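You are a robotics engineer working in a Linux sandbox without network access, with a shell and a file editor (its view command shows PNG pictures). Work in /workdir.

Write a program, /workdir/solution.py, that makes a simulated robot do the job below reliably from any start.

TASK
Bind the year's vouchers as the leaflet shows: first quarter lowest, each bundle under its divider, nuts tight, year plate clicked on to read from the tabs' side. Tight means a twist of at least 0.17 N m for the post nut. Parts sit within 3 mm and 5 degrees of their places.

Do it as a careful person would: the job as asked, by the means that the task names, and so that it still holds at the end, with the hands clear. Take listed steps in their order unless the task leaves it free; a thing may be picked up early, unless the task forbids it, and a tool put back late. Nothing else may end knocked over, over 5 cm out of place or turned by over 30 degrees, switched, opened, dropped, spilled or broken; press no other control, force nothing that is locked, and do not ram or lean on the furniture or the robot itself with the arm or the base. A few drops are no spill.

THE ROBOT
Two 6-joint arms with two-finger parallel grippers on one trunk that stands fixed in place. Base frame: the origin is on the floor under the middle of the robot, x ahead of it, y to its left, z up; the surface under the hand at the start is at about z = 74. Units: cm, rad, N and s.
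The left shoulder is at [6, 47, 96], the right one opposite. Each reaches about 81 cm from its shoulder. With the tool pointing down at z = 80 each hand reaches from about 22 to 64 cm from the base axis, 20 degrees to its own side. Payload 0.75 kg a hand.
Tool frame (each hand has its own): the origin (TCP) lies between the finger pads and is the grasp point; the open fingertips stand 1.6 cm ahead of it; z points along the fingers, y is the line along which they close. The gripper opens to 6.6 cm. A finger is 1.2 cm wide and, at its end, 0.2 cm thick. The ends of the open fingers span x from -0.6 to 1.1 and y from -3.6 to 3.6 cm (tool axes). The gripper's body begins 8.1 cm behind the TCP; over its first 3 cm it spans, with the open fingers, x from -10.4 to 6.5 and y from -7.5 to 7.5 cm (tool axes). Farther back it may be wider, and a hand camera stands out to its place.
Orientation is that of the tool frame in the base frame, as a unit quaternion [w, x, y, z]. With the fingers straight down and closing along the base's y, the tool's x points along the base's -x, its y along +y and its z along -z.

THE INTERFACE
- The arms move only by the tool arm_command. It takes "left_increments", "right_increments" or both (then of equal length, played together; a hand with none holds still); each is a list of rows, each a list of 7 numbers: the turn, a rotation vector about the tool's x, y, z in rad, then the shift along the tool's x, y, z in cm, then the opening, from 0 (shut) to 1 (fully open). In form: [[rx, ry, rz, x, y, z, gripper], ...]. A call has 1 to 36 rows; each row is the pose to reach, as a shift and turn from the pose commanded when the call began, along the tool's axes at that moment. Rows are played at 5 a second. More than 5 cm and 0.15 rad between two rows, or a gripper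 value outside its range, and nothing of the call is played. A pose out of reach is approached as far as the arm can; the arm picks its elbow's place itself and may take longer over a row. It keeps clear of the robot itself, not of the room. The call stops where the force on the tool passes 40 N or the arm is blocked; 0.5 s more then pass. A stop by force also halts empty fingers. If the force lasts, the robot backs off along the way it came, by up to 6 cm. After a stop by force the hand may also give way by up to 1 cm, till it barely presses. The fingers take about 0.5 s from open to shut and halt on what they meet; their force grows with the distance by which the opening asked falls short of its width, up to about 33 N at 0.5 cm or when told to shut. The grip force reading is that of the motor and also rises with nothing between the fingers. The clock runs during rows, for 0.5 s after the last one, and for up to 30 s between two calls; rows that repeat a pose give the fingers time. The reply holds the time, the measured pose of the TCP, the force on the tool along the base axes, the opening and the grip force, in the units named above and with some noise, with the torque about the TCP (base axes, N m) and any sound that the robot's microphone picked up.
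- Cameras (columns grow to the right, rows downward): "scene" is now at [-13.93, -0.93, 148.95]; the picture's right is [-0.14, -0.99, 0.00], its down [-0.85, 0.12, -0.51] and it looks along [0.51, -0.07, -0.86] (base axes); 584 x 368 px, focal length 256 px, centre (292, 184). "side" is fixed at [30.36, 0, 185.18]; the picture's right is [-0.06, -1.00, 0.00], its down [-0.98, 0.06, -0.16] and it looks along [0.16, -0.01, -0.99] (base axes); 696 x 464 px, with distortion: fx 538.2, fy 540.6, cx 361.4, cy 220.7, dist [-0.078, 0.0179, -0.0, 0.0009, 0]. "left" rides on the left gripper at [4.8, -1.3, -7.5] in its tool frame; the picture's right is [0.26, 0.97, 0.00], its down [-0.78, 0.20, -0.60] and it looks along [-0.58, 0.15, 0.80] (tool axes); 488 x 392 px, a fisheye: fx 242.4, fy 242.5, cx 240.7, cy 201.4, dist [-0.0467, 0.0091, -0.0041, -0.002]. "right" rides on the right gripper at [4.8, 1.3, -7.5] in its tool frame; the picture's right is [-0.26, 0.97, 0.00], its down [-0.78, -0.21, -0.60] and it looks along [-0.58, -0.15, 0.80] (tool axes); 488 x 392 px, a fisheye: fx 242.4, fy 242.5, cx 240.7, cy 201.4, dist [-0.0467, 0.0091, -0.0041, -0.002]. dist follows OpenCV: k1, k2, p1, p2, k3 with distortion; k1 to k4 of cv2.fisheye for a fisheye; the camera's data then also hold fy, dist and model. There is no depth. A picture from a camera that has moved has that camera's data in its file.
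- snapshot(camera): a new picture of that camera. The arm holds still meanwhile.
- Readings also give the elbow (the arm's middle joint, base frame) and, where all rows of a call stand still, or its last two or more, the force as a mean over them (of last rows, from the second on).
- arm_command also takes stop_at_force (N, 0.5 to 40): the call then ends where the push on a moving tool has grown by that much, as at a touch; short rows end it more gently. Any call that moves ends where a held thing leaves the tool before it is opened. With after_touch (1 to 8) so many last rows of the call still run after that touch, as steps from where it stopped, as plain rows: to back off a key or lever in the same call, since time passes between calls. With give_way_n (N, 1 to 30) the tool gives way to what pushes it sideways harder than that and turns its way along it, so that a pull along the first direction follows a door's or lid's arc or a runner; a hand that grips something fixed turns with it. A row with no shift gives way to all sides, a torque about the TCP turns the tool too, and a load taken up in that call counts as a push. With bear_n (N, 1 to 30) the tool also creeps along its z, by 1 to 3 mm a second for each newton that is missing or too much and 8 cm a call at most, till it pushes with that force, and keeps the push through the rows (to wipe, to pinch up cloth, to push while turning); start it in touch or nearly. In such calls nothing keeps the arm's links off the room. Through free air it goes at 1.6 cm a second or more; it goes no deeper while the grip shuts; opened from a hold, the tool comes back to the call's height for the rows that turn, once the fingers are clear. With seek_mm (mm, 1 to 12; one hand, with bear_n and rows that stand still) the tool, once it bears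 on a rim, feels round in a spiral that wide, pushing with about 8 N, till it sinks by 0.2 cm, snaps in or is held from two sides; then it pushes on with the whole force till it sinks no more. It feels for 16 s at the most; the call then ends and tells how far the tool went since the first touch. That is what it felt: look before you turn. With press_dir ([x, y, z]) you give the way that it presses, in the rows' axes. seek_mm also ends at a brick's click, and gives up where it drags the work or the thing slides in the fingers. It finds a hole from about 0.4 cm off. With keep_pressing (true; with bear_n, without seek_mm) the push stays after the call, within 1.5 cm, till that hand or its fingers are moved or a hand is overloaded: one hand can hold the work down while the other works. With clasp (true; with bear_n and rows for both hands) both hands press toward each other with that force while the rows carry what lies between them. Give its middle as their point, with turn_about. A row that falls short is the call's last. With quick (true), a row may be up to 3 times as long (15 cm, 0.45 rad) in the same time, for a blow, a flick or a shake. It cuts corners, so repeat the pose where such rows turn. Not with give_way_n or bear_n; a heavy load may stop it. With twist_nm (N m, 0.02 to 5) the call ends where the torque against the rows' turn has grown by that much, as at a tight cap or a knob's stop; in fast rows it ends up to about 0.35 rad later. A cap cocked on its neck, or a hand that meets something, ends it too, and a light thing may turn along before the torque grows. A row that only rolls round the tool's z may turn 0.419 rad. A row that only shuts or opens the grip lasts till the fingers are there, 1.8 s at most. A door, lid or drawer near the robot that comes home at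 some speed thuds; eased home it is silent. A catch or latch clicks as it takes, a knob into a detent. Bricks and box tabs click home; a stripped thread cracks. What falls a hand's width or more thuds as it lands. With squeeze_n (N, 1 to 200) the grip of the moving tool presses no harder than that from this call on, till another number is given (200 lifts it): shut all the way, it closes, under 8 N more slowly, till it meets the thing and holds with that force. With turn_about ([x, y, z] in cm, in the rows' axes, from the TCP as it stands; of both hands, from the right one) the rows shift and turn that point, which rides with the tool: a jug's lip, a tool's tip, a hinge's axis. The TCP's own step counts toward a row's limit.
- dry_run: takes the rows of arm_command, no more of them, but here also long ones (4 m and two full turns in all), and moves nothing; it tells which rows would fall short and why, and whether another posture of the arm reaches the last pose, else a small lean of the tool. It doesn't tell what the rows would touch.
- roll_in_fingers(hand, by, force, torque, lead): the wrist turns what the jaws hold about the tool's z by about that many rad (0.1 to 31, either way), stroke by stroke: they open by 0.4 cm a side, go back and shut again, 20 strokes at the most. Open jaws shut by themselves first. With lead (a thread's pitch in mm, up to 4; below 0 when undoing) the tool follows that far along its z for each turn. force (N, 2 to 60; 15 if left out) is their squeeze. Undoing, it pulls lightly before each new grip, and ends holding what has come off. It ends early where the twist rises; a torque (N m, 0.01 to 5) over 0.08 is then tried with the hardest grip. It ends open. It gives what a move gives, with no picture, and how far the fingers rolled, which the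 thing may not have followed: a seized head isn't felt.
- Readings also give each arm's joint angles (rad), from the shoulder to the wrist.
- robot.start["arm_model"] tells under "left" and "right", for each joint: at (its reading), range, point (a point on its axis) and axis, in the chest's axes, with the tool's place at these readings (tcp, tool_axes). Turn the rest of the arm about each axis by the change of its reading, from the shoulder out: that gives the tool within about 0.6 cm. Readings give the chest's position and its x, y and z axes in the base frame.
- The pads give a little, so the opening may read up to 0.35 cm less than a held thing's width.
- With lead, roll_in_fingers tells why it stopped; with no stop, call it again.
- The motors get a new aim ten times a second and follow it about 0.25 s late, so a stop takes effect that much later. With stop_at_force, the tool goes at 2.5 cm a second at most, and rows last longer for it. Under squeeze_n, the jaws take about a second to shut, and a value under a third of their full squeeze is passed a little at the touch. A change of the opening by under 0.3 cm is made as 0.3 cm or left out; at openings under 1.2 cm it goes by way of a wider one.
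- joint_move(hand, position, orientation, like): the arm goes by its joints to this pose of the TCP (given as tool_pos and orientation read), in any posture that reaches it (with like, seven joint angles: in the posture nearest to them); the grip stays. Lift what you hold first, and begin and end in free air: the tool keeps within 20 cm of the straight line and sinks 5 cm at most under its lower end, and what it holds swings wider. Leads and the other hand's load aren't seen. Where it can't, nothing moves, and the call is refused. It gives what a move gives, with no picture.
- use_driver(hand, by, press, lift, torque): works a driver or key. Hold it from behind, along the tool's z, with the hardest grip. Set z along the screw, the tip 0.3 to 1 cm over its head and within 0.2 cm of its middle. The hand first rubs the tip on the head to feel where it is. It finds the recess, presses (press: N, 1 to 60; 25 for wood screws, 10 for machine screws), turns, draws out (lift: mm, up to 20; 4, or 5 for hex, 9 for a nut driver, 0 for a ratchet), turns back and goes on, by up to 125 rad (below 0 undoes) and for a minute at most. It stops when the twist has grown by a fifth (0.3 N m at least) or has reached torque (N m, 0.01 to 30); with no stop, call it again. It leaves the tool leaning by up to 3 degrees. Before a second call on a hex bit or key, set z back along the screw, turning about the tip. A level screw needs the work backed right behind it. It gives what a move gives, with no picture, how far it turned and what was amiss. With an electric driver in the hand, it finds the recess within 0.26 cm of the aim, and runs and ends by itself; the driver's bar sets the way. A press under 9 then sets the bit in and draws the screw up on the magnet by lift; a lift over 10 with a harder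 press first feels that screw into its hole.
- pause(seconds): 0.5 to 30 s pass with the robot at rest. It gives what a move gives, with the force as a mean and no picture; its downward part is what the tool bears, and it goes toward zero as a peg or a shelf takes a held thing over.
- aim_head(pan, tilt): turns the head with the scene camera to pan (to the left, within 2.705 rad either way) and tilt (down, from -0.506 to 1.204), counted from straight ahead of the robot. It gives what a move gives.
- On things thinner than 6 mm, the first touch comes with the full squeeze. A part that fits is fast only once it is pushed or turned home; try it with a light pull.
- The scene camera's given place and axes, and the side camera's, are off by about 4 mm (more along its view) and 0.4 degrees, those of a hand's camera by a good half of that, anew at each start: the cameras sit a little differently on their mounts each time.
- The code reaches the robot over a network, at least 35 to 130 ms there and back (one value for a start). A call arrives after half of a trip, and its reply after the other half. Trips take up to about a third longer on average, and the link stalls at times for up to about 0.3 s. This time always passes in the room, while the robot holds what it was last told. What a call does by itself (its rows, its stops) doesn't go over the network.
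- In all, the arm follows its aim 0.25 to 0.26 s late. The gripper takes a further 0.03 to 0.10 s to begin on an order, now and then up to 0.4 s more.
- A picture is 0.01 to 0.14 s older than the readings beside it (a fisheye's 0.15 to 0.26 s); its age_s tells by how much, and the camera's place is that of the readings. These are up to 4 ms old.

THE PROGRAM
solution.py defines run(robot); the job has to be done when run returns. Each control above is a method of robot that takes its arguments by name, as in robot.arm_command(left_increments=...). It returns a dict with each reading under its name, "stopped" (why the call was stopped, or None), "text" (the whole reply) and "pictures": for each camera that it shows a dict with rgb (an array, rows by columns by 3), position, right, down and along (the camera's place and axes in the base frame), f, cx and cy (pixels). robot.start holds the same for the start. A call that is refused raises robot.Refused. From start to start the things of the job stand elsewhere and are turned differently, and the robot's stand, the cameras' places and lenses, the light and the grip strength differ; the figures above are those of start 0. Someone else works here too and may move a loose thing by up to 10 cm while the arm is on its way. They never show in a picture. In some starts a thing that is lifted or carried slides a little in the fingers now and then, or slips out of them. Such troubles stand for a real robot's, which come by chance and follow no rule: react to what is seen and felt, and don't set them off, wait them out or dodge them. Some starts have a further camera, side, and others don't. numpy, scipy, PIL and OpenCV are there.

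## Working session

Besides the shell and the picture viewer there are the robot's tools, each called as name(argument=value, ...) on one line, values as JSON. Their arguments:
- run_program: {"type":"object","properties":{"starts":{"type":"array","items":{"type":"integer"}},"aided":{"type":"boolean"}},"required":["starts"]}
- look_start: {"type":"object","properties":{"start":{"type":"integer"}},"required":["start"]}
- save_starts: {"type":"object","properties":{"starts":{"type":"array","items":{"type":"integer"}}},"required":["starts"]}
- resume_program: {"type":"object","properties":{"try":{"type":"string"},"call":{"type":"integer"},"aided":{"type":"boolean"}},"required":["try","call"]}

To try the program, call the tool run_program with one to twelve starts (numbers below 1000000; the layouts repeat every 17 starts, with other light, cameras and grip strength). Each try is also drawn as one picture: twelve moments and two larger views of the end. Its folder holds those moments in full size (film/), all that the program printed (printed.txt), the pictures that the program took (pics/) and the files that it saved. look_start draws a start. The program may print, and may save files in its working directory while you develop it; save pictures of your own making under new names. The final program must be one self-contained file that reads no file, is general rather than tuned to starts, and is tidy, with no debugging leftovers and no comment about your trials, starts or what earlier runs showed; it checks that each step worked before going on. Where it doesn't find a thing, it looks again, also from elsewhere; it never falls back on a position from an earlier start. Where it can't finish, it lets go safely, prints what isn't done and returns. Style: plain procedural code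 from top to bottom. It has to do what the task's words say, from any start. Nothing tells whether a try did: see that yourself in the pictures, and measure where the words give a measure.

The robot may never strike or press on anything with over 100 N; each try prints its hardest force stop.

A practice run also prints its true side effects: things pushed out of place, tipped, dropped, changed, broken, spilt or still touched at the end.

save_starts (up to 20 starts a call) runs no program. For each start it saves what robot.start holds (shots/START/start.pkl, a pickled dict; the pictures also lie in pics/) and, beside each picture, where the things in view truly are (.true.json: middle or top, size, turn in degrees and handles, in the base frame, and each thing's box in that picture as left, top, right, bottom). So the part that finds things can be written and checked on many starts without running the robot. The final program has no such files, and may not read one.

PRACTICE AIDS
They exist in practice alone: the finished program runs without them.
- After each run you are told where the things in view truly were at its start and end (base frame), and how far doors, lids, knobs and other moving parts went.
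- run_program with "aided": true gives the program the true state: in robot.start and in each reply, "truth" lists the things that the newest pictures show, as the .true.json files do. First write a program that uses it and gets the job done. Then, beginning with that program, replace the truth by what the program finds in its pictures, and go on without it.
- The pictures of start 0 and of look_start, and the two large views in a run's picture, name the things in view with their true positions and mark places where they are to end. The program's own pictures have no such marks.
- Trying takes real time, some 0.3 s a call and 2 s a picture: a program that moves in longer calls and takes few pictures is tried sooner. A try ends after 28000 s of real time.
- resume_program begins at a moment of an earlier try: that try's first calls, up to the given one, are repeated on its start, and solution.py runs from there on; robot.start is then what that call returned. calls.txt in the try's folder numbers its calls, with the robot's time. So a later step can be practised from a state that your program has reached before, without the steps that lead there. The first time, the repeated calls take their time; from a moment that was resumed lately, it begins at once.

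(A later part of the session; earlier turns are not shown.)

```bash
cd /workdir; cat src/30_see.py
```

```text
# ---------------------------------------------------------------- pictures

def project(view, points):
    """The pixels at which the fisheye shows these points of its own frame."""
    picture = view["picture"]
    radius = np.hypot(points[..., 0], points[..., 1]) + 1e-9
    angle = np.arctan2(radius, points[..., 2])
    scale = angle * np.polyval([*picture["dist"][3::-1], 1], angle * angle) / radius
    return np.stack([picture["f"] * points[..., 0] * scale + picture["cx"],
                     picture["fy"] * points[..., 1] * scale + picture["cy"]], -1)


def sample(image, pixels):
    pixels = np.clip(pixels, -5, 2000).astype(np.float32)
    return cv2.remap(image, pixels[..., 0], pixels[..., 1], cv2.INTER_LINEAR)


def camera_pose(view):
    return true_pose(view["hand"], view["joints"]) @ ARM[view["hand"]]["mount"]


def plan_view(view, plane, half, scale):
    """The pixels that show a square grid on a plane given in the base frame, with the grid's steps."""
    steps = np.arange(-round(half * scale), round(half * scale) + 1) / scale
    x, y = np.meshgrid(steps, steps)
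    return project(view, apply(inv(camera_pose(view)) @ plane, np.stack([x, y, 0 * x], -1))), steps


def hull_mask(view, pose, corners):
    """The pixels that a convex body covers; the pose is in the camera's frame."""
    corners = apply(pose, corners)
    shares = np.linspace(0, 1, 9)[:, None, None, None]
    pixels = project(view, (corners[:, None] * shares + corners[None] * (1 - shares)).reshape(-1, 3))
    mask = np.zeros(view["picture"]["rgb"].shape[:2], np.uint8)
    return cv2.fillConvexPoly(mask, cv2.convexHull(np.round(pixels).astype(np.int32)), 1)


def hide(view, mask):
    view["open"] = view["open"] * (1 - cv2.dilate(mask, np.ones((5, 5), np.uint8)))


def field_of_view(hand, picture):
    """What the hand's camera sees past its fingers just now."""
    arm = ARM[hand]
    rows, columns = np.indices(picture["rgb"].shape[:2])
    inside = np.hypot(columns - picture["cx"], rows - picture["cy"]) < 247
    view = {"hand": hand, "picture": picture, "joints": arm["joints"].copy(), "gap": arm["gap"],
            "rgb": picture["rgb"].astype(np.float32), "open": inside.astype(np.float32)}
    sections = ((0, 0.25), (1.5, 0.9), (2.9, 1.5), (3.0, 2.3), (4.7, 3.0), (6.5, 3.6), (8, 3.6), (10, 3.6))
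    for side in (1, -1):
        for piece in zip(sections, sections[1:]):
            corners = [(x, side * (arm["gap"] / 2 + y), -back) for back, thick in piece for y in (0.085 * back, thick)
                       for x in (TIP_FAR - 0.36 * back, TIP_NEAR + 0.22 * back)]
            hide(view, hull_mask(view, inv(arm["mount"]), corners))
    return view


def look(hand):
    """Takes a picture with this hand's camera and sorts its pixels by colour."""
    arm = ARM[hand]
    view = field_of_view(hand, ROBOT.snapshot(camera=hand)["pictures"][hand])
    logs = np.log(cv2.GaussianBlur(view["rgb"], (0, 0), 0.7) + 8)
    tones = np.dstack([logs.mean(2), logs[..., 0] - logs[..., 1], logs[..., 2] - logs[..., 1]])
    if len(arm["table colours"]) < 7:
        pixels, _ = plan_view(view, levelled(true_pose(hand), TABLE), 16, 1)
        seen = sample(tones, pixels)[sample(view["open"], pixels) > 0.9]
        arm["table colours"].append(np.median(seen, 0))
    view["tones"] = tones - np.median(arm["table colours"], 0)
    bare = ((norm(view["tones"][..., 1:], axis=2) < 0.06) * view["open"])[::4, ::4]
    shadow = cv2.GaussianBlur(bare * view["tones"][::4, ::4, 0], (0, 0), 9) / (cv2.GaussianBlur(bare, (0, 0), 9) + 0.03)
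    view["tones"][..., 0] -= cv2.resize(shadow, view["open"].shape[::-1])
    scaled = view["tones"] / np.float32([0.25, 0.09, 0.09])
    centres = (np.array(list(PALETTE.values())) / [0.25, 0.09, 0.09]).astype(np.float32)
    odds = scaled @ centres.T - (centres ** 2).sum(1) / 2
    odds = np.exp(odds - odds.max(2, keepdims=True))
    view["shades"] = {name: np.ascontiguousarray(share) for name, share in zip(PALETTE, np.moveaxis(odds / odds.sum(2, keepdims=True), 2, 0))}
    light, red, blue = np.moveaxis(view["tones"], 2, 0)
    view["shades"]["dark"] = cv2.morphologyEx(view["shades"]["maroon"] + view["shades"]["black"], cv2.MORPH_CLOSE, np.ones((9, 9)))
    view["shades"]["finger"] = np.clip(-light - 0.1, 0, 0.8)
    view["shades"]["metal"] = np.clip(np.min([(blue - red - 0.03) / 0.07, (light + 0.7) / 0.2, (0.3 - np.abs(blue)) / 0.05,
                                              (0.16 - np.abs(red)) / 0.05], 0), 0, 1)
    view["shades"]["grey"] = np.maximum(view["shades"]["black"], view["shades"]["metal"] * (light < -0.15))
    return view


# ---------------------------------------------------------------- outlines
# An outline is an array of edge points: place (3), direction (3), outward direction (3), the depth of the
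# side face below it, and the colour inside.

def edge(start, end, outward, shade, depth=0.0, step=0.25):
    start, end = np.array(start, float), np.array(end, float)
    length = norm(end - start)
    along = (end - start) / length
    return np.array([[*(start + along * distance), *along, *outward, depth, SHADES.index(shade)]
                     for distance in np.linspace(0.2, length - 0.2, max(int(length / step), 3))])


def rectangle(x0, x1, y0, y1, shade, depth=0.0, z=0.0, sides="SNWE"):
    ends = {"S": ((x0, y0, z), (x1, y0, z), (0, -1, 0)), "N": ((x0, y1, z), (x1, y1, z), (0, 1, 0)),
            "W": ((x0, y0, z), (x0, y1, z), (-1, 0, 0)), "E": ((x1, y0, z), (x1, y1, z), (1, 0, 0))}
    return np.vstack([edge(*ends[side], shade, depth) for side in sides])


def circle(x, y, z, radius, shade, outward=1, depth=0.0, count=16):
    angles = np.arange(count) * 2 * np.pi / count
    return np.array([[x + radius * c, y + radius * s, z, -s, c, 0, outward * c, outward * s, 0, depth, SHADES.index(shade)]
                     for c, s in zip(np.cos(angles), np.sin(angles))])


def shade_of(name):
    return "white" if "bundle" in name else {"back": "grey", "cover": "maroon", "bar": "metal"}.get(name, name.split()[0])


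def holes_of(name):
    """Where a part has its holes; for the plate, the ends of its socket."""
    if name in NUTS or name == "plate":
        return [(0.0, 0.0)] if name in NUTS else [(-1.0, 0.0), (1.0, 0.0)]
    return [(x, 0.0 if name == "bar" else y) for x, y in POSTS]


def outline(name):
    length, width, thick = SIZE[name]
    x, y, shade, colour = length / 2, width / 2, shade_of(name), name.split()[0]
    holes = [] if name == "back" or "bar" in STACK else holes_of(name)
    parts = [circle(*hole, 0, HOLE_RADIUS, shade, -1, thick * ("divider" in name or name == "bar")) for hole in holes]
    if "bundle" in name:
        parts += [rectangle(-4.3, x, -y, y, shade, thick, sides="SNE"), rectangle(-6.57, -4.32, -y, y, colour, sides="WE"),
                  rectangle(-6.57, -4.32, -y, y, colour, thick, sides="SN")]
    elif "divider" in name:
        body, tab = rectangle(-x, x, -y, y, shade, thick), TAB_X[colour]
        parts += [body[(body[:, 7] > -0.5) | (np.abs(body[:, 0] - tab) > 1.8)],
                  rectangle(tab - 1.5, tab + 1.5, -3.95, -y, shade, thick, sides="S")]
    else:
        parts.append(rectangle(-x, x, -y, y, "dark" if name == "cover" else shade, thick * (name != "bar")))
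    return np.vstack(parts)


def post_outline(post, eye, low):
    """A post's tip, and its flanks from this height up, as seen from a point in the back's frame."""
    parts = [circle(*post, POST_HEIGHT, TIP_RADIUS, "metal", count=20)]
    across, slant = np.cross((0, 0, 1), eye - (*post, 0)), norm(eye[:2] - post) / (eye[2] - POST_HEIGHT)
    for outward in (across / norm(across), -across / norm(across)) if slant > 0.15 else ():
        flank = np.array([*post, 0]) + POST_RADIUS * outward
        neck = flank + (0, 0, POST_HEIGHT - 1.2)
        parts.append(edge(neck, neck + (0, 0, 1.2) - (POST_RADIUS - TIP_RADIUS) * outward, outward, "metal", step=0.15))
        if low < POST_HEIGHT - 2:
            parts.append(edge(flank + (0, 0, low), neck, outward, "metal", step=0.25))
    return np.vstack(parts)


def finger_outline(gap):
    parts = []
    for side in (1, -1):
        far, near = np.array([TIP_FAR, side * gap / 2, 0]), np.array([TIP_NEAR, side * gap / 2, 0])
        back = near + (0, side * 0.231, 0)
        parts += [edge(far, far + 2.6 * np.array([-0.353, side * 0.095, -1]), (-1, -side, 0), "finger", step=0.15),
                  edge(far, near, (0, -side, 0), "finger", step=0.12),
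                  edge(back, back + 1.6 * np.array([0.21, side * 0.405, -1]), (1, 0, 0), "finger", step=0.1)]
    return np.vstack(parts)


def probe(view, pixels, normal, shades, reach):
    """Looks across edge points for the edge: by colour when far off, by contrast when near.

    Returns how far out it lies and how strong it is; the strength is negative where the view is blocked.
    """
    offsets = np.arange(-reach - 2, reach + 2.01, 0.25)
    probes = pixels[:, None] + normal[:, None] * offsets[:, None]
    if reach >= 3:
        share = np.zeros(probes.shape[:2], np.float32)
        for shade in np.unique(shades):
            share[shades == shade] = sample(view["shades"][SHADES[int(shade)]], probes[shades == shade])
        strength = -gaussian_filter1d(share, 4, axis=1, order=1) / 0.02
    else:
        colour = sum(sample(view["rgb"], probes + shift * normal[:, None, ::-1] * [-1, 1]) for shift in (-1, 0, 1)) / 3
        strength = norm(gaussian_filter1d(colour, 2.5, axis=1, order=1), axis=2)
    each = np.arange(len(pixels))
    peak = np.argmax((strength * np.exp(-(offsets / reach / 2) ** 2))[:, 8:-8], 1) + 8
    for _ in range(2):
        peak += (strength[each, peak + 1] > strength[each, peak]) * 1 - (strength[each, peak - 1] > strength[each, peak])
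    a, b, c = (strength[each, peak + shift] for shift in (-1, 0, 1))
    miss = offsets[peak] + 0.25 * np.clip((a - c) / np.minimum(a - 2 * b + c, -1e-9) / 2, -1, 1)
    return miss, np.where(sample(view["open"], probes).min(1) > 0.5, np.abs(b) * (b >= np.maximum(a, c)) * (b > 0), -1)


def traced(view, pose, edges):
    """The outline's pixels, and the direction straight out from each."""
    pixels = project(view, apply(pose, edges[:, :3]))
    along, outward = (project(view, apply(pose, edges[:, :3] + 0.01 * edges[:, i:i + 3])) - pixels for i in (3, 6))
    normal = along[:, ::-1] * [-1, 1]
    return pixels, normal * (np.sign((outward * normal).sum(1)) / norm(normal, axis=1))[:, None]


def find_edges(view, pose, edges, reach):
    """Pairs outline points with edges in the picture. Where a side face shows, its top or its foot will do."""
    tops, shades = edges[:, :3], edges[:, 10]
    pixels, normal = traced(view, pose, edges)
    feet = tops - np.outer(edges[:, 9], (0, 0, 1))
    face = ((project(view, apply(pose, feet)) - pixels) * normal).sum(1)
    blurred = (edges[:, 9] > 0.8) & (face > 0.4) & (face <= 3)
    points = np.where(((face > 0) & ~blurred)[:, None], feet, tops)
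    miss, strength = probe(view, project(view, apply(pose, points)), normal, shades, reach)
    strength[blurred & (reach < 2)] = -1
    if face.max() > 3:
        top_miss, top_strength = probe(view, pixels, normal, shades, reach)
        on_top = (face > 3) & (top_strength > strength)
        if reach >= 3:
            same = np.abs(top_miss - miss - face) < 1.5
            on_top = np.where(same, (face > 3) & (np.abs(top_miss) < np.abs(miss)), on_top)
        points[on_top], miss[on_top], strength[on_top] = tops[on_top], top_miss[on_top], top_strength[on_top]
    found = strength > 1
    return points[found], project(view, apply(pose, points[found])), normal[found], miss[found], (strength >= 0).sum()


def fit(view, pose, edges, reaches, slack):
    """Moves a pose, given in the camera's frame, till the outline lies on the picture's edges.

    The slack tells how far it may be off, in its own axes. Returns the pose, its weight matrix, the share
    of the outline that is in view, and the share of that which was found.
    """
    first, hold = pose, np.diag(0.25 / np.array(slack) ** 2)
    for reach in reaches:
        points, pixels, normal, miss, usable = find_edges(view, pose, edges, reach)
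        if len(miss) < 8:
            return {"pose": first, "weight": np.zeros((6, 6)), "seen": 0.0, "found": 0.0}
        slopes = np.stack([((project(view, apply(pose @ from_vector(1e-4 * unit), points)) - pixels) * normal).sum(1)
                           for unit in np.eye(6)], 1) * 1e4
        step, drift, pull = np.zeros(6), to_vector(inv(first) @ pose), hold * max(reach / 1.5, 1) ** 2
        for _ in range(6):
            trust = 1 / (1 + ((miss - slopes @ step) / max(0.3, reach / 4)) ** 2)
            weight = slopes.T @ (slopes * trust[:, None])
            step = np.linalg.solve(weight + pull, slopes.T @ (trust * miss) - pull @ drift)
        pose = pose @ from_vector(step)
    return {"pose": pose, "weight": 4 * weight, "seen": usable / len(edges),
            "found": (np.abs(miss - slopes @ step) < 0.8).sum() / usable}


def find_mount(views):
    """Finds how the camera truly sits on the hand, from the fingers in its pictures."""
    arm, fits = ARM[views[0]["hand"]], []
    for view in views:
        whole = dict(view, open=np.ones_like(view["open"]))
        fits.append(fit(whole, inv(CAMERA_MOUNT[view["hand"]]), finger_outline(view["gap"]),
                        (16, 10, 6, 4, 3, 1.5, 1.5), (0.004, 0.004, 0.004, 1, 1, 1)))
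    steps = [to_vector(CAMERA_MOUNT[views[0]["hand"]] @ one["pose"]) for one in fits if one["found"] > 0.75]
    if steps:
        arm["mount"] = inv(from_vector(np.median(steps, 0))) @ CAMERA_MOUNT[views[0]["hand"]]


# ---------------------------------------------------------------- finding the flat parts

def patches(name):
    """Where a part shows its colours and where it doesn't, as weighted rectangles."""
    x, y = SIZE[name][0] / 2, SIZE[name][1] / 2
    shade, colour = shade_of(name), name.split()[0]
    if "bundle" in name:
        return [(-4.3, x, -y, y, shade, 0.7), (-6.6, -4.3, -y, y, colour, 0.7), (-x - 1.5, x + 1.5, -y - 1.5, y + 1.5, shade, -0.4),
                (-x - 1.5, x + 1.5, -y - 1.5, y + 1.5, colour, -0.6)]
    body = [(-x, x, -y, y, shade, 1.4), (-x - 1.2, x + 1.2, -y - 1.2, y + 1.2, shade, -0.75)]
    return body + ([(TAB_X[colour] - 1.5, TAB_X[colour] + 1.5, -3.9, -y, shade, 0.15)] if "divider" in name else [])


def rough_places(view, names, centre, half, yaws):
    """For each part, the two best matches of its colours around this point, with their scores."""
    scale, rim = 3, 9
    pixels, steps = plan_view(view, flat(*centre), half + rim, scale)
    x, y = np.meshgrid(steps + centre[0], steps + centre[1])
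    on_table = sample(view["open"], pixels) * (x > 19) * (x < 86)
    plans = {shade: sample(view["shades"][shade], pixels) * on_table.astype(np.float32)
             for shade in {patch[4] for name in names for patch in patches(name)}}
    size, count, middle = len(steps), len(steps) - 2 * rim * scale, (len(steps) - 1) / 2
    matches = {name: [] for name in names}
    for yaw in yaws:
        spin = cv2.getRotationMatrix2D((middle, middle), np.degrees(yaw), 1)
        sums = {shade: cv2.integral(cv2.warpAffine(plan, spin, (size, size)), sdepth=cv2.CV_32F) for shade, plan in plans.items()}
        for name in names:
            score = 0
            for *bounds, shade, weight in patches(name):
                j0, j1, i0, i1 = (int((bound + rim) * scale + 1) for bound in bounds)
                total = sums[shade][i1:i1 + count] - sums[shade][i0:i0 + count]
                score = score + (total[:, j1:j1 + count] - total[:, j0:j0 + count]) * (weight / (i1 - i0) / (j1 - j0))
            _, best, _, (j, i) = cv2.minMaxLoc(score)
            matches[name].append((best, flat(*centre, yaw) @ flat(steps[j + rim * scale], steps[i + rim * scale])))
    for name in names:
        ranked = sorted(matches[name], key=lambda match: -match[0])
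        matches[name] = ranked[:1] + [match for match in ranked if apart(match[1], ranked[0][1])[0] > 4][:1]
    return matches


def share_of(view, pose, bounds, shade, z=0.0):
    """How much of this rectangle has the colour, as far as it is in view; the pose is in the camera's frame."""
    x, y = np.meshgrid(np.linspace(*bounds[:2], 14)[1:-1], np.linspace(*bounds[2:], 10)[1:-1])
    pixels = project(view, apply(pose, np.stack([x, y, 0 * x + z], -1)))
    shown = sample(view["open"], pixels)
    return (sample(view["shades"][shade], pixels) * shown).sum() / max(shown.sum(), 12)


def post_contrast(view, pose, low=0.5):
    """How much the posts stand out from what is behind them; the pose is in the camera's frame."""
    contrasts = []
    for post in POSTS:
        across = np.cross((0, 0, 1), inv(pose)[:3, 3] - (*post, 0))
        points = np.array([[(*post, z) + shift * across / norm(across) for shift in (-0.6, 0, 0.6)]
                           for z in np.linspace(low, POST_HEIGHT - 0.2, 30)])
        pixels = project(view, apply(pose, points))
        shown, colours = sample(view["open"], pixels).min(1) > 0.5, sample(view["rgb"], pixels)
        contrasts.append(np.median(norm(colours[:, ::2] - colours[:, 1:2], axis=2).min(1)[shown]) if shown.sum() > 9 else np.nan)
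    return np.mean(contrasts)


def right_way_round(view, name, pose):
    """Tells a part's sides apart by its posts, stud or tab. None if the picture can't."""
    ways = [pose, pose @ flat(yaw=np.pi)]
    if name in STACK or name == "back" and name in PLACE:
        votes = [2 * np.cos(yaw_of(inv(PLACE["back"]) @ camera_pose(view) @ way)) for way in ways]
    elif name == "back":
        votes = [post_contrast(view, way) / 6 for way in ways]
    elif name == "cover":
        votes = [2 - 2 * share_of(view, way, (-0.9, 0.9, STUD_Y - 0.3, STUD_Y + 0.3), "maroon", 0.5) for way in ways]
    elif "divider" in name:
        votes = [2 * share_of(view, way, patches(name)[2][:4], shade_of(name)) for way in ways]
    else:
        return pose
    return ways[int(np.argmax(votes))] if max(votes) > 1 and max(votes) > 2 * min(votes) and np.isfinite(votes).all() else None


def hole_depth(view, pose, radius):
    """How much darker or redder a spot is than the ring round it; the pose is in the camera's frame."""
    spot, ring = (sample(view["tones"], project(view, apply(pose, circle(0, 0, 0, r, "metal")[None, :, :3])))[0] for r in (0.18, radius))
    change = np.median(ring, 0) - spot.mean(0)
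    return change[0] + change[2] - change[1]


def fit_part(view, name, guess, either_way=False, slack=LOOSE):
    """Fits a flat part from a guess in the camera's frame. Returns the sighting, or None if it isn't there."""
    edges, fits = outline(name), []
    for roll, stiff in ((0, LEVEL), (0, slack), (0.08, LEVEL[:5] + (5,)), (-0.08, LEVEL[:5] + (5,)))[:1 if slack == LEVEL else 4]:
        pose = fit(view, guess @ frame(turn(0, roll)), edges, (10, 6, 4, 3, 2.5), stiff)["pose"]
        pose = right_way_round(view, name, pose) if either_way else pose
        if pose is not None:
            fits.append(fit(view, pose, edges, (4, 3, 2.5, 1.5, 1.25)[2 * (stiff == LEVEL and not fits):], slack))
            if fits[-1]["found"] > 0.9 or fits[-1]["seen"] < 0.3:
                break
    best = max(fits, key=lambda one: one["found"], default=None)
    if best is None or best["seen"] < 0.45 or best["found"] < (0.62 if name == "bar" and slack != LEVEL else 0.72):
        return None
    if any(share_of(view, best["pose"], bounds, shade) < 0.4 for *bounds, shade, weight in patches(name) if weight > 0.5):
        return None
    return dict(best, hand=view["hand"], joints=view["joints"], name=name)


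def seen_pose(sighting):
    return camera_pose(sighting) @ sighting["pose"]


def resting_height(name):
    """How high a part's top lies at the start."""
    return (TABLE if "bundle" in name or name in ("back", "plate", *NUTS) else REST) + SIZE[name][2]


def search(view, tops, centre, half):
    """Sightings of those flat parts that the picture shows; for each, the height of its top is given."""
    camera, plane, sightings = camera_pose(view), np.mean(list(tops.values())), {}
    for name, matches in rough_places(view, list(tops), (*centre, plane), half, np.radians(np.arange(0, 360, 10))).items():
        for score, guess in matches:
            eye = camera[:3, 3]
            guess[:3, 3] = eye + (guess[:3, 3] - eye) * (eye[2] - tops[name]) / (eye[2] - plane)
            sighting = score > 0.3 and fit_part(view, name, inv(camera) @ guess, True, LEVEL if name == "bar" else LOOSE)
            if not sighting or tilt_of(seen_pose(sighting)) > 0.3 or abs(seen_pose(sighting)[2, 3] - plane) > 4:
                continue
            if name != "bar" or max(hole_depth(view, sighting["pose"] @ flat(x, y), 0.65) for x, y in holes_of(name)) > 0.3:
                sightings[name] = sighting
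                break
    return sightings


def find_posts(view, guess, posts, low):
    """The back's pose from these posts, which show from this height up, if they are within 6 mm of the guess."""
    pose, steps = inv(camera_pose(view)) @ guess, np.linspace(-0.6, 0.6, 41)
    smooth = cv2.GaussianBlur(view["rgb"], (0, 0), 0.6)
    slopes = [cv2.Scharr(smooth, cv2.CV_32F, *order) / 32 for order in ((1, 0), (0, 1))]
    outlines, scores = [post_outline(post, inv(pose)[:3, 3], low) for post in posts], []
    for edges in outlines:
        normal = traced(view, pose, edges)[1]
        shifts = np.array([(x, y, 0) for x in steps for y in steps])
        pixels = project(view, apply(pose, edges[:, :3] + shifts[:, None]))
        shown = sample(view["open"], pixels)
        if shown[len(shifts) // 2, :20].mean() < 0.7:
            return None
        across, along = (norm(sample(slopes[0], pixels) * way[:, :1] + sample(slopes[1], pixels) * way[:, 1:], axis=2)
                         for way in (normal, normal[:, ::-1] * [-1, 1]))
        clarity = np.maximum(across - along, 0)
        scores.append(((clarity / (clarity + 6) * shown).sum(1) / np.maximum(shown.sum(1), 0.7 * len(edges))).reshape(41, 41))
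    scores = [cv2.dilate(score, np.ones((3, 1))) / 2 + score / 2 - 0.1 * (steps[:, None] ** 2 + steps ** 2) for score in scores]
    both = scores[0][:, :, None] + scores[-1][:, None] - 0.3 * (steps[:, None] - steps) ** 2
    i, first, second = np.unravel_index(np.argmax(both), both.shape)
    change = flat(steps[i], POSTS[0][1] + (steps[first] + steps[second]) / 2, 0, (steps[second] - steps[first]) / 7) @ flat(y=-POSTS[0][1])
    result = fit(view, pose @ change, np.vstack(outlines), (1.25, 1.25), (0.001, 0.001, 0.01 if len(posts) > 1 else 0.001, 0.05, 0.05, 0.05))
    DBG[:] = [both.max() / 2, min(scores[0][i, first], scores[-1][i, second]), result["found"], result["seen"]]
    return levelled(camera_pose(view) @ result["pose"]) if min(scores[0][i, first], scores[-1][i, second]) > 0.3 else None


def find_stud(view, guess):
    """The cover's pose from its stud and its rim, if they are near the guess."""
    stud = rectangle(-1, 1, STUD_Y - 0.35, STUD_Y + 0.35, "metal", STUD_HEIGHT, STUD_HEIGHT)
    result = fit(view, inv(camera_pose(view)) @ guess, outline("cover"), (10, 6, 4, 3, 2.5, 1.5, 1.25), LEVEL)
    stud = fit(view, result["pose"], np.vstack([stud] * 3), (2.5, 1.5, 1.25), (0.001, 0.001, 0.002, 0.1, 0.1, 0.02))
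    DBG[:] = [result["found"], result["seen"], stud["found"], stud["seen"], *(10 * to_vector(inv(result["pose"]) @ stud["pose"])[3:])]
    return levelled(camera_pose(view) @ result["pose"]) if result["found"] > 0.6 and result["seen"] > 0.35 and stud["found"] > 0.5 else None


# ---------------------------------------------------------------- calibration

def calibrate(rounds=2):
    """Adjusts each arm's joint offsets and footing, and the marks, till all sightings agree."""
    size = 24 + 4 * len(MARKS)
    leeway = [0.02, 0.015, 0.015, 0.05, 0.04, 0.06, 0.008, 0.008, 1e-4, 0.4, 0.4, 0.5] * 2
    for mark in MARKS:
        leeway += [3, 30, 30, mark["height leeway"]]
    hold = 1 / np.array(leeway) ** 2
    for left in range(rounds - 1, -1, -1):
        state = np.r_[ARM["left"]["errors"], ARM["right"]["errors"],
                      np.ravel([[0, 0, 0, mark["pose"][2, 3] - mark["height"]] for mark in MARKS])]
        normal, gradient = np.diag(hold), hold * state
        for index, mark in enumerate(MARKS):
            place = mark["pose"][:3, 3]
            for sighting in mark["sightings"]:
                hand = sighting["hand"]
                tips, pivots, axes = chain(hand, sighting["joints"] + ARM[hand]["errors"][:6])
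                miss = to_vector(inv(mark["pose"]) @ base_error(hand) @ tips @ ARM[hand]["mount"] @ sighting["pose"])
                axes, pivots = np.vstack([axes, np.eye(3)]), np.vstack([pivots, [SHOULDER[hand]] * 3])
                slopes = np.vstack([np.c_[axes, np.cross(axes, place - pivots)], np.eye(6)[3:]]).T
                slopes = np.c_[np.kron(np.eye(2), mark["pose"][:3, :3].T) @ slopes, -np.eye(6)[:, 2:]]
                weight = sighting["certainty"] / (1 + miss @ sighting["certainty"] @ miss / (12 * 4 ** max(left - 1, 0)))
                slots = np.r_[12 * HANDS.index(hand) + np.arange(12), 24 + 4 * index + np.arange(4)]
                normal[np.ix_(slots, slots)] += slopes.T @ weight @ slopes
                gradient[slots] += slopes.T @ weight @ miss
        step = -np.linalg.solve(normal, gradient)
        for index, hand in enumerate(HANDS):
            ARM[hand]["errors"] = ARM[hand]["errors"] + step[12 * index:12 * index + 12]
        for mark, (yaw, x, y, z) in zip(MARKS, step[24:size].reshape(-1, 4)):
            mark["pose"] = mark["pose"] @ flat(x, y, z, yaw)


def add_sighting(sighting, tolerance=0.25, height=None):
    """Files a sighting of a level part under its mark, or under a new one if the part has moved."""
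    pose = seen_pose(sighting)
    floor = np.diag([0.006 if "divider" in sighting["name"] else 0.003, 0.002, 0.001, 0.02, 0.02, 0.03]) ** 2
    sighting["certainty"] = inv(inv(sighting["weight"] + 1e-3 * np.eye(6)) + floor)
    marks = [mark for mark in MARKS if mark["name"] == sighting["name"] and mark["current"]]
    if not marks or apart(marks[0]["pose"], levelled(pose))[0] > tolerance or apart(marks[0]["pose"], levelled(pose))[1] > tolerance / 8:
        forget_mark(sighting["name"])
        marks = [{"name": sighting["name"], "pose": levelled(pose, height), "sightings": [], "current": True,
                  "height": height or pose[2, 3], "height leeway": 0.05 if height else 1.0}]
        MARKS.append(marks[0])
    marks[0]["sightings"].append(sighting)


def forget_mark(name):
    for mark in MARKS:
        mark["current"] &= mark["name"] != name
```

```bash
cd /workdir; cat src/35_small.py src/40_survey.py
```

```text
# ---------------------------------------------------------------- finding the nuts and the plate

def lettering(scale, blur):
    """The plate's face at so many pixels to the cm, rows along y, with the places of its pixels."""
    face = np.ones((171, 401), np.float32)
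    for digit, x in YEAR:
        cv2.polylines(face, [np.round((np.array(DIGITS[digit]) + (x + 2, 0.85)) * 100).astype(np.int32)], False, 0, 19)
    x, y = np.meshgrid(np.arange(-int(2 * scale), int(2 * scale) + 1) / scale, np.arange(-int(0.8 * scale), int(0.8 * scale) + 1) / scale)
    return sample(cv2.GaussianBlur(face, (0, 0), 100 * blur), np.dstack([x + 2, y + 0.85]) * 100), np.dstack([x, y, 0 * x])


def fit_plate(view, pose, slack=LEVEL):
    """Lays the lettering on the picture; poses are in the camera's frame. Returns the pose and the likeness."""
    first, hold, likeness = pose, np.diag(0.25 / np.array(slack) ** 2), 0.0
    pixel = norm(pose[:3, 3]) / view["picture"]["f"]
    for blur in (0.2, 0.2, 0.2, 0.12, 0.12, 0.06, 0.06, 0.0, 0.0, 0.0):
        grey = cv2.GaussianBlur(view["rgb"].mean(2), (0, 0), max(blur / pixel, 0.3))
        face, points = lettering(14, np.hypot(blur, 0.9 * pixel))
        shown = sample(view["open"], project(view, apply(pose, points))) > 0.9
        if shown.mean() < 0.3:
            return first, 0.0
        values, *moved = (sample(grey, project(view, apply(pose @ from_vector(step), points)))[shown]
                          for step in np.vstack([np.zeros(6), np.diag([0.03] * 3 + [0.05] * 3), -np.diag([0.03] * 3 + [0.05] * 3)]))
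        slopes = (np.array(moved[:6]) - moved[6:]).T / ([0.06] * 3 + [0.1] * 3)
        terms = np.c_[slopes, face[shown], np.ones(shown.sum()), points[shown][:, 0]] / (3 * values.std() + 1)
        normal, drift = terms.T @ terms, np.r_[hold @ to_vector(inv(first) @ pose), 0, 0, 0]
        normal[:6, :6] += hold
        step = np.linalg.solve(normal, -terms.T @ values / (3 * values.std() + 1) - drift)
        pose, likeness = pose @ from_vector(np.clip(step[:6], -0.25, 0.25)), np.corrcoef(values, face[shown])[0, 1]
    return pose, likeness


def find_plate(view, centre, half, z=TABLE + 0.9):
    """The plate's pose near this point, or None."""
    scale, camera = 7, camera_pose(view)
    pixels, steps = plan_view(view, flat(*centre, z), half + 2.5, scale)
    grey = sample(cv2.GaussianBlur(view["rgb"].mean(2), (0, 0), 0.6), pixels)
    plain = (norm(view["tones"][..., 1:], axis=2) < 0.11) * view["open"]
    plain = cv2.blur(sample(plain.astype(np.float32), pixels), (13, 13))
    face, matches, middle = lettering(scale, 0.11)[0], [], (len(steps) - 1) / 2
    for yaw in np.radians(np.arange(0, 360, 9)):
        spin = cv2.getRotationMatrix2D((middle, middle), np.degrees(yaw), 1)
        score = cv2.matchTemplate(cv2.warpAffine(grey, spin, grey.shape), face, cv2.TM_CCOEFF_NORMED)
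        i0, j0 = face.shape[0] // 2, face.shape[1] // 2
        _, best, _, (j, i) = cv2.minMaxLoc(score * (cv2.warpAffine(plain, spin, grey.shape)[i0:-i0, j0:-j0] > 0.4))
        matches.append((best, flat(*centre, z, yaw) @ flat(steps[j + j0], steps[i + i0])))
    fits = [fit_plate(view, inv(camera) @ guess) for score, guess in sorted(matches, key=lambda match: -match[0])[:5] if score > 0.4]
    pose, likeness = max(fits, key=lambda one: one[1], default=(None, 0))
    return levelled(camera @ pose) if likeness > 0.8 else None


def fit_nut(view, pose, slack=LEVEL):
    """Fits a nut's rim and hole; poses are in the camera's frame."""
    edges = np.vstack([circle(0, 0, 0, 1.22, "metal", count=32), circle(0, 0, 0, 0.36, "metal", -1)])
    result = fit(view, pose, edges, (2.9, 2.5, 2, 1.5, 1.25), (slack[0], slack[1], 0.001, *slack[3:]))
    return dict(result, found=result["found"] * (result["seen"] > 0.3))


def find_nuts(view, centre, half, z=TABLE + 1.3):
    """The poses of the nuts that lie free near this point."""
    scale, camera = 7, camera_pose(view)
    pixels, steps = plan_view(view, flat(*centre, z), half + 2.5, scale)
    light, red, blue = np.moveaxis(sample(view["tones"], pixels), 2, 0)
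    radii = np.hypot(*np.mgrid[-17:18, -17:18]) / scale

    def mean(image, inner, outer):
        ring = ((radii >= inner) & (radii < outer)).astype(np.float32)
        return cv2.filter2D(image.astype(np.float32), -1, ring / ring.sum())

    hole = mean(light, 0.55, 1.1) - mean(light, 0, 0.3)
    sheen = mean(blue - red, 0.45, 1.1) - mean(blue - red, 1.5, 2.4)
    free = (mean(np.hypot(red, blue) < 0.1, 1.5, 2.4) > 0.55) * (mean(np.hypot(red, blue) < 0.3, 0.5, 1.1) > 0.9)
    score = np.minimum(hole / 0.12, sheen / 0.03) * free * (mean(sample(view["open"], pixels), 0, 1.3) > 0.9)
    score, nuts = score * (hole > 0) * np.clip(hole, 0, 1) ** 0.5 * (score > 1), []
    for _ in range(3):
        _, best, _, (j, i) = cv2.minMaxLoc(score)
        nut = best > 0 and fit_nut(view, inv(camera) @ flat(centre[0] + steps[j], centre[1] + steps[i], z))
        if nut and nut["found"] > 0.5 and hole_depth(view, nut["pose"], 0.85) > 0.2:
            nuts.append(levelled(camera @ nut["pose"]))
        cv2.circle(score, (j, i), 2 * scale, 0, -1)
    return nuts


# ---------------------------------------------------------------- keeping track of the parts

def seat(name):
    """Where a part belongs, in the back's frame."""
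    if name in NUTS:
        return flat(*POSTS[NUTS.index(name)], seat("bar")[2, 3] + SIZE[name][2])
    if name == "plate":
        return flat(0, STUD_Y, seat("cover")[2, 3] + SIZE[name][2])
    layers = LAYERS[:LAYERS.index(name) + 1] if name in LAYERS else []
    return flat(0, POSTS[0][1] * (name == "bar"), sum(SIZE[layer][2] for layer in layers))


def stack_height():
    return sum(SIZE[name][2] for name in STACK if name in LAYERS)


def corners_of(name, margin=0.0):
    length, width, thick = SIZE[name]
    low = -3.95 if "divider" in name else -width / 2
    return np.array([(x, y, z) for x in (-length / 2 - margin, length / 2 + margin) for y in (low - margin, width / 2 + margin)
                     for z in (0, -thick)])


def covers(name, point, margin):
    corners, local = corners_of(name, margin), apply(inv(PLACE[name]), point)
    return (corners.min(0)[:2] < local[:2]).all() and (local[:2] < corners.max(0)[:2]).all()


def loose_nuts(view, centre, half):
    """The nuts that the picture shows, without the holes and letters of other parts."""
    others = [name for name in PLACE if name not in NUTS and name not in STACK]
    return [pose for pose in find_nuts(view, centre, half) if not any(covers(name, pose[:3, 3], 0.2) for name in others)]


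def middle_of(view):
    camera = camera_pose(view)
    return camera[:2, 3] + 12 * camera[:2, 2]


def lookout(hand, radius, bearing, z, twist, lean):
    bearing, twist = -SIDE[hand] * bearing, -SIDE[hand] * twist
    place = SHOULDER[hand] + radius * turn(2, bearing)[:, 0]
    return flat(place[0], place[1], z) @ pointing_down(bearing + twist, lean)


def use(hand):
    """Gets the other hand out of the way."""
    park(HANDS[1 - HANDS.index(hand)])


def find_leaflet(picture):
    """The middle of the foot of the white board that stands behind the work."""
    x, y = np.meshgrid(np.arange(58, 98, 0.5), np.arange(-58, 58, 0.5), indexing="ij")
    rays = (np.dstack([x, y, 0 * x + TABLE]) - picture["position"]) @ np.transpose([picture[axis] for axis in ("right", "down", "along")])
    logs = np.log(8 + sample(picture["rgb"].astype(np.float32), rays[..., :2] / rays[..., 2:] * picture["f"] + (picture["cx"], picture["cy"])))
    blue, light = logs[..., 2] - logs[..., 0], logs.mean(2)
    white = np.clip((blue - np.median(blue[:20])) / 0.15, 0, 1) * (light > np.median(light[:20]) - 0.4)
    pattern = np.full((20, int(2 * LEAFLET_WIDTH) + 16), -0.7, np.float32)
    pattern[8:, 8:-8] = 1
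    _, _, _, (j, i) = cv2.minMaxLoc(cv2.matchTemplate(white, pattern, cv2.TM_CCORR))
    return x[i + 8, 0], y[0, j + pattern.shape[1] // 2]


def survey():
    """Looks over the table with the head and each hand, calibrates the arms and notes where things are."""
    for hand in HANDS:
        park(hand)
    ROBOT.aim_head(pan=0.0, tilt=0.8)
    LEAFLET[:] = find_leaflet(ROBOT.snapshot(camera="scene")["pictures"]["scene"])
    nuts, tops = [], {name: resting_height(name) for name in ["back"] + LAYERS[:-1]}
    for hand in HANDS:
        views = []
        for spot in LOOKOUTS:
            use(hand)
            travel(hand, lookout(hand, *spot))
            views.append(look(hand))
        find_mount(views)
        for view in views:
            for name, sighting in search(view, tops, middle_of(view), 22).items():
                add_sighting(sighting, 6, tops[name])
            calibrate(4)
        calibrate(6)
        for mark in sorted(MARKS, key=lambda mark: len(mark["sightings"])):
            PLACE[mark["name"]] = mark["pose"]
        for view in views:
            for name in {"bar", "plate"} - set(PLACE):
                if (pose := sight(view, name, middle_of(view), 20)) is not None:
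                    PLACE[name] = pose
        nuts += [pose for view in views for pose in loose_nuts(view, middle_of(view), 18)]
    for name in NUTS:
        nuts = [pose for pose in nuts if not any(covers(other, pose[:3, 3], 0.5) for other in PLACE)]
        if nuts:
            PLACE[name] = max(nuts, key=lambda pose: sum(apart(pose, other)[0] < 1.5 for other in nuts))
    for name in set(tops) - set(PLACE):
        locate(name)
    RESTS.extend(at_height(PLACE[name], REST) for name in tops if PLACE[name][2, 3] - SIZE[name][2] > REST - 0.4)


def sight_flat(view, name, guess, centre, half):
    """A flat part's pose, at the guess or else around the centre. None if the picture doesn't show it."""
    camera, slack = camera_pose(view), LEVEL if name == "bar" else LOOSE
    sighting = fit_part(view, name, inv(camera) @ guess, name != "bar", slack)
    for top in (guess[2, 3], TABLE + SIZE[name][2])[:1 + (name == "bar")]:
        sighting = sighting or search(view, {name: top}, centre, half).get(name)
    if sighting is None:
        return None
    pose = seen_pose(sighting)
    if tilt_of(pose) > 0.04:
        level = fit_part(view, name, inv(camera) @ levelled(pose, guess[2, 3]), slack=LEVEL[:5] + (0.3,))
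        return levelled(seen_pose(level)) if level and level["found"] > sighting["found"] - (0.3 if name == "back" else 0.08) else pose
    if name != "bar" and sighting["found"] > 0.85:
        add_sighting(sighting)
        calibrate()
    return levelled(seen_pose(sighting))


def sight(view, name, centre=None, half=14):
    """Where the picture shows a resting part, at its last place or around the centre. None if it doesn't."""
    last = PLACE[name] if name in PLACE else flat(*centre, resting_height(name))
    centre = last[:2, 3] if centre is None else centre
    if name == "plate":
        return find_plate(view, centre, half)
    if name in NUTS:
        twins = [PLACE[other] for other in NUTS if other != name and other in PLACE and other not in STACK]
        nuts = [pose for pose in loose_nuts(view, centre, half) if all(norm((pose - twin)[:2, 3]) > 1.5 for twin in twins)]
        return min(nuts, key=lambda pose: apart(pose, last)[0], default=None)
    if name == "back" and STACK:
        top = [layer for layer in STACK if layer in LAYERS[:-1]][-1]
        pose = sight_flat(view, top, last @ seat(top), centre, half)
        return None if pose is None else levelled(pose @ inv(seat(top)), last[2, 3])
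    return sight_flat(view, name, last, centre, half)


def overlook(hand, point, z):
    """A pose from which the hand's camera looks down on this point."""
    bearing = np.arctan2(*(point - SHOULDER[hand][:2])[::-1])
    return within_reach(hand, flat(*point, z, bearing) @ flat(x=-1.5) @ pointing_down())


def locate(name, hint=None):
    """Looks for a part: first where it was last, then over the whole table, nearest places first."""
    hint = (PLACE[name] if name in PLACE else PLACE.get(hint, flat(50)))[:2, 3]
    points = [np.array([x, y]) for x in (29, 46, 63) for y in range(-56, 57, 14)]
    for point in [hint] + sorted(points, key=lambda point: norm(point - hint)):
        hand = "left" if point[1] > 0 else "right"
        use(hand)
        rise(hand)
        set_grip(hand, FULL_OPENING)
        travel(hand, overlook(hand, point, 88))
        view = look(hand)
        if (pose := sight(view, name, middle_of(view), 18)) is not None:
            PLACE[name] = pose
            return
    raise Trouble(f"the {name} is nowhere to be seen")
```

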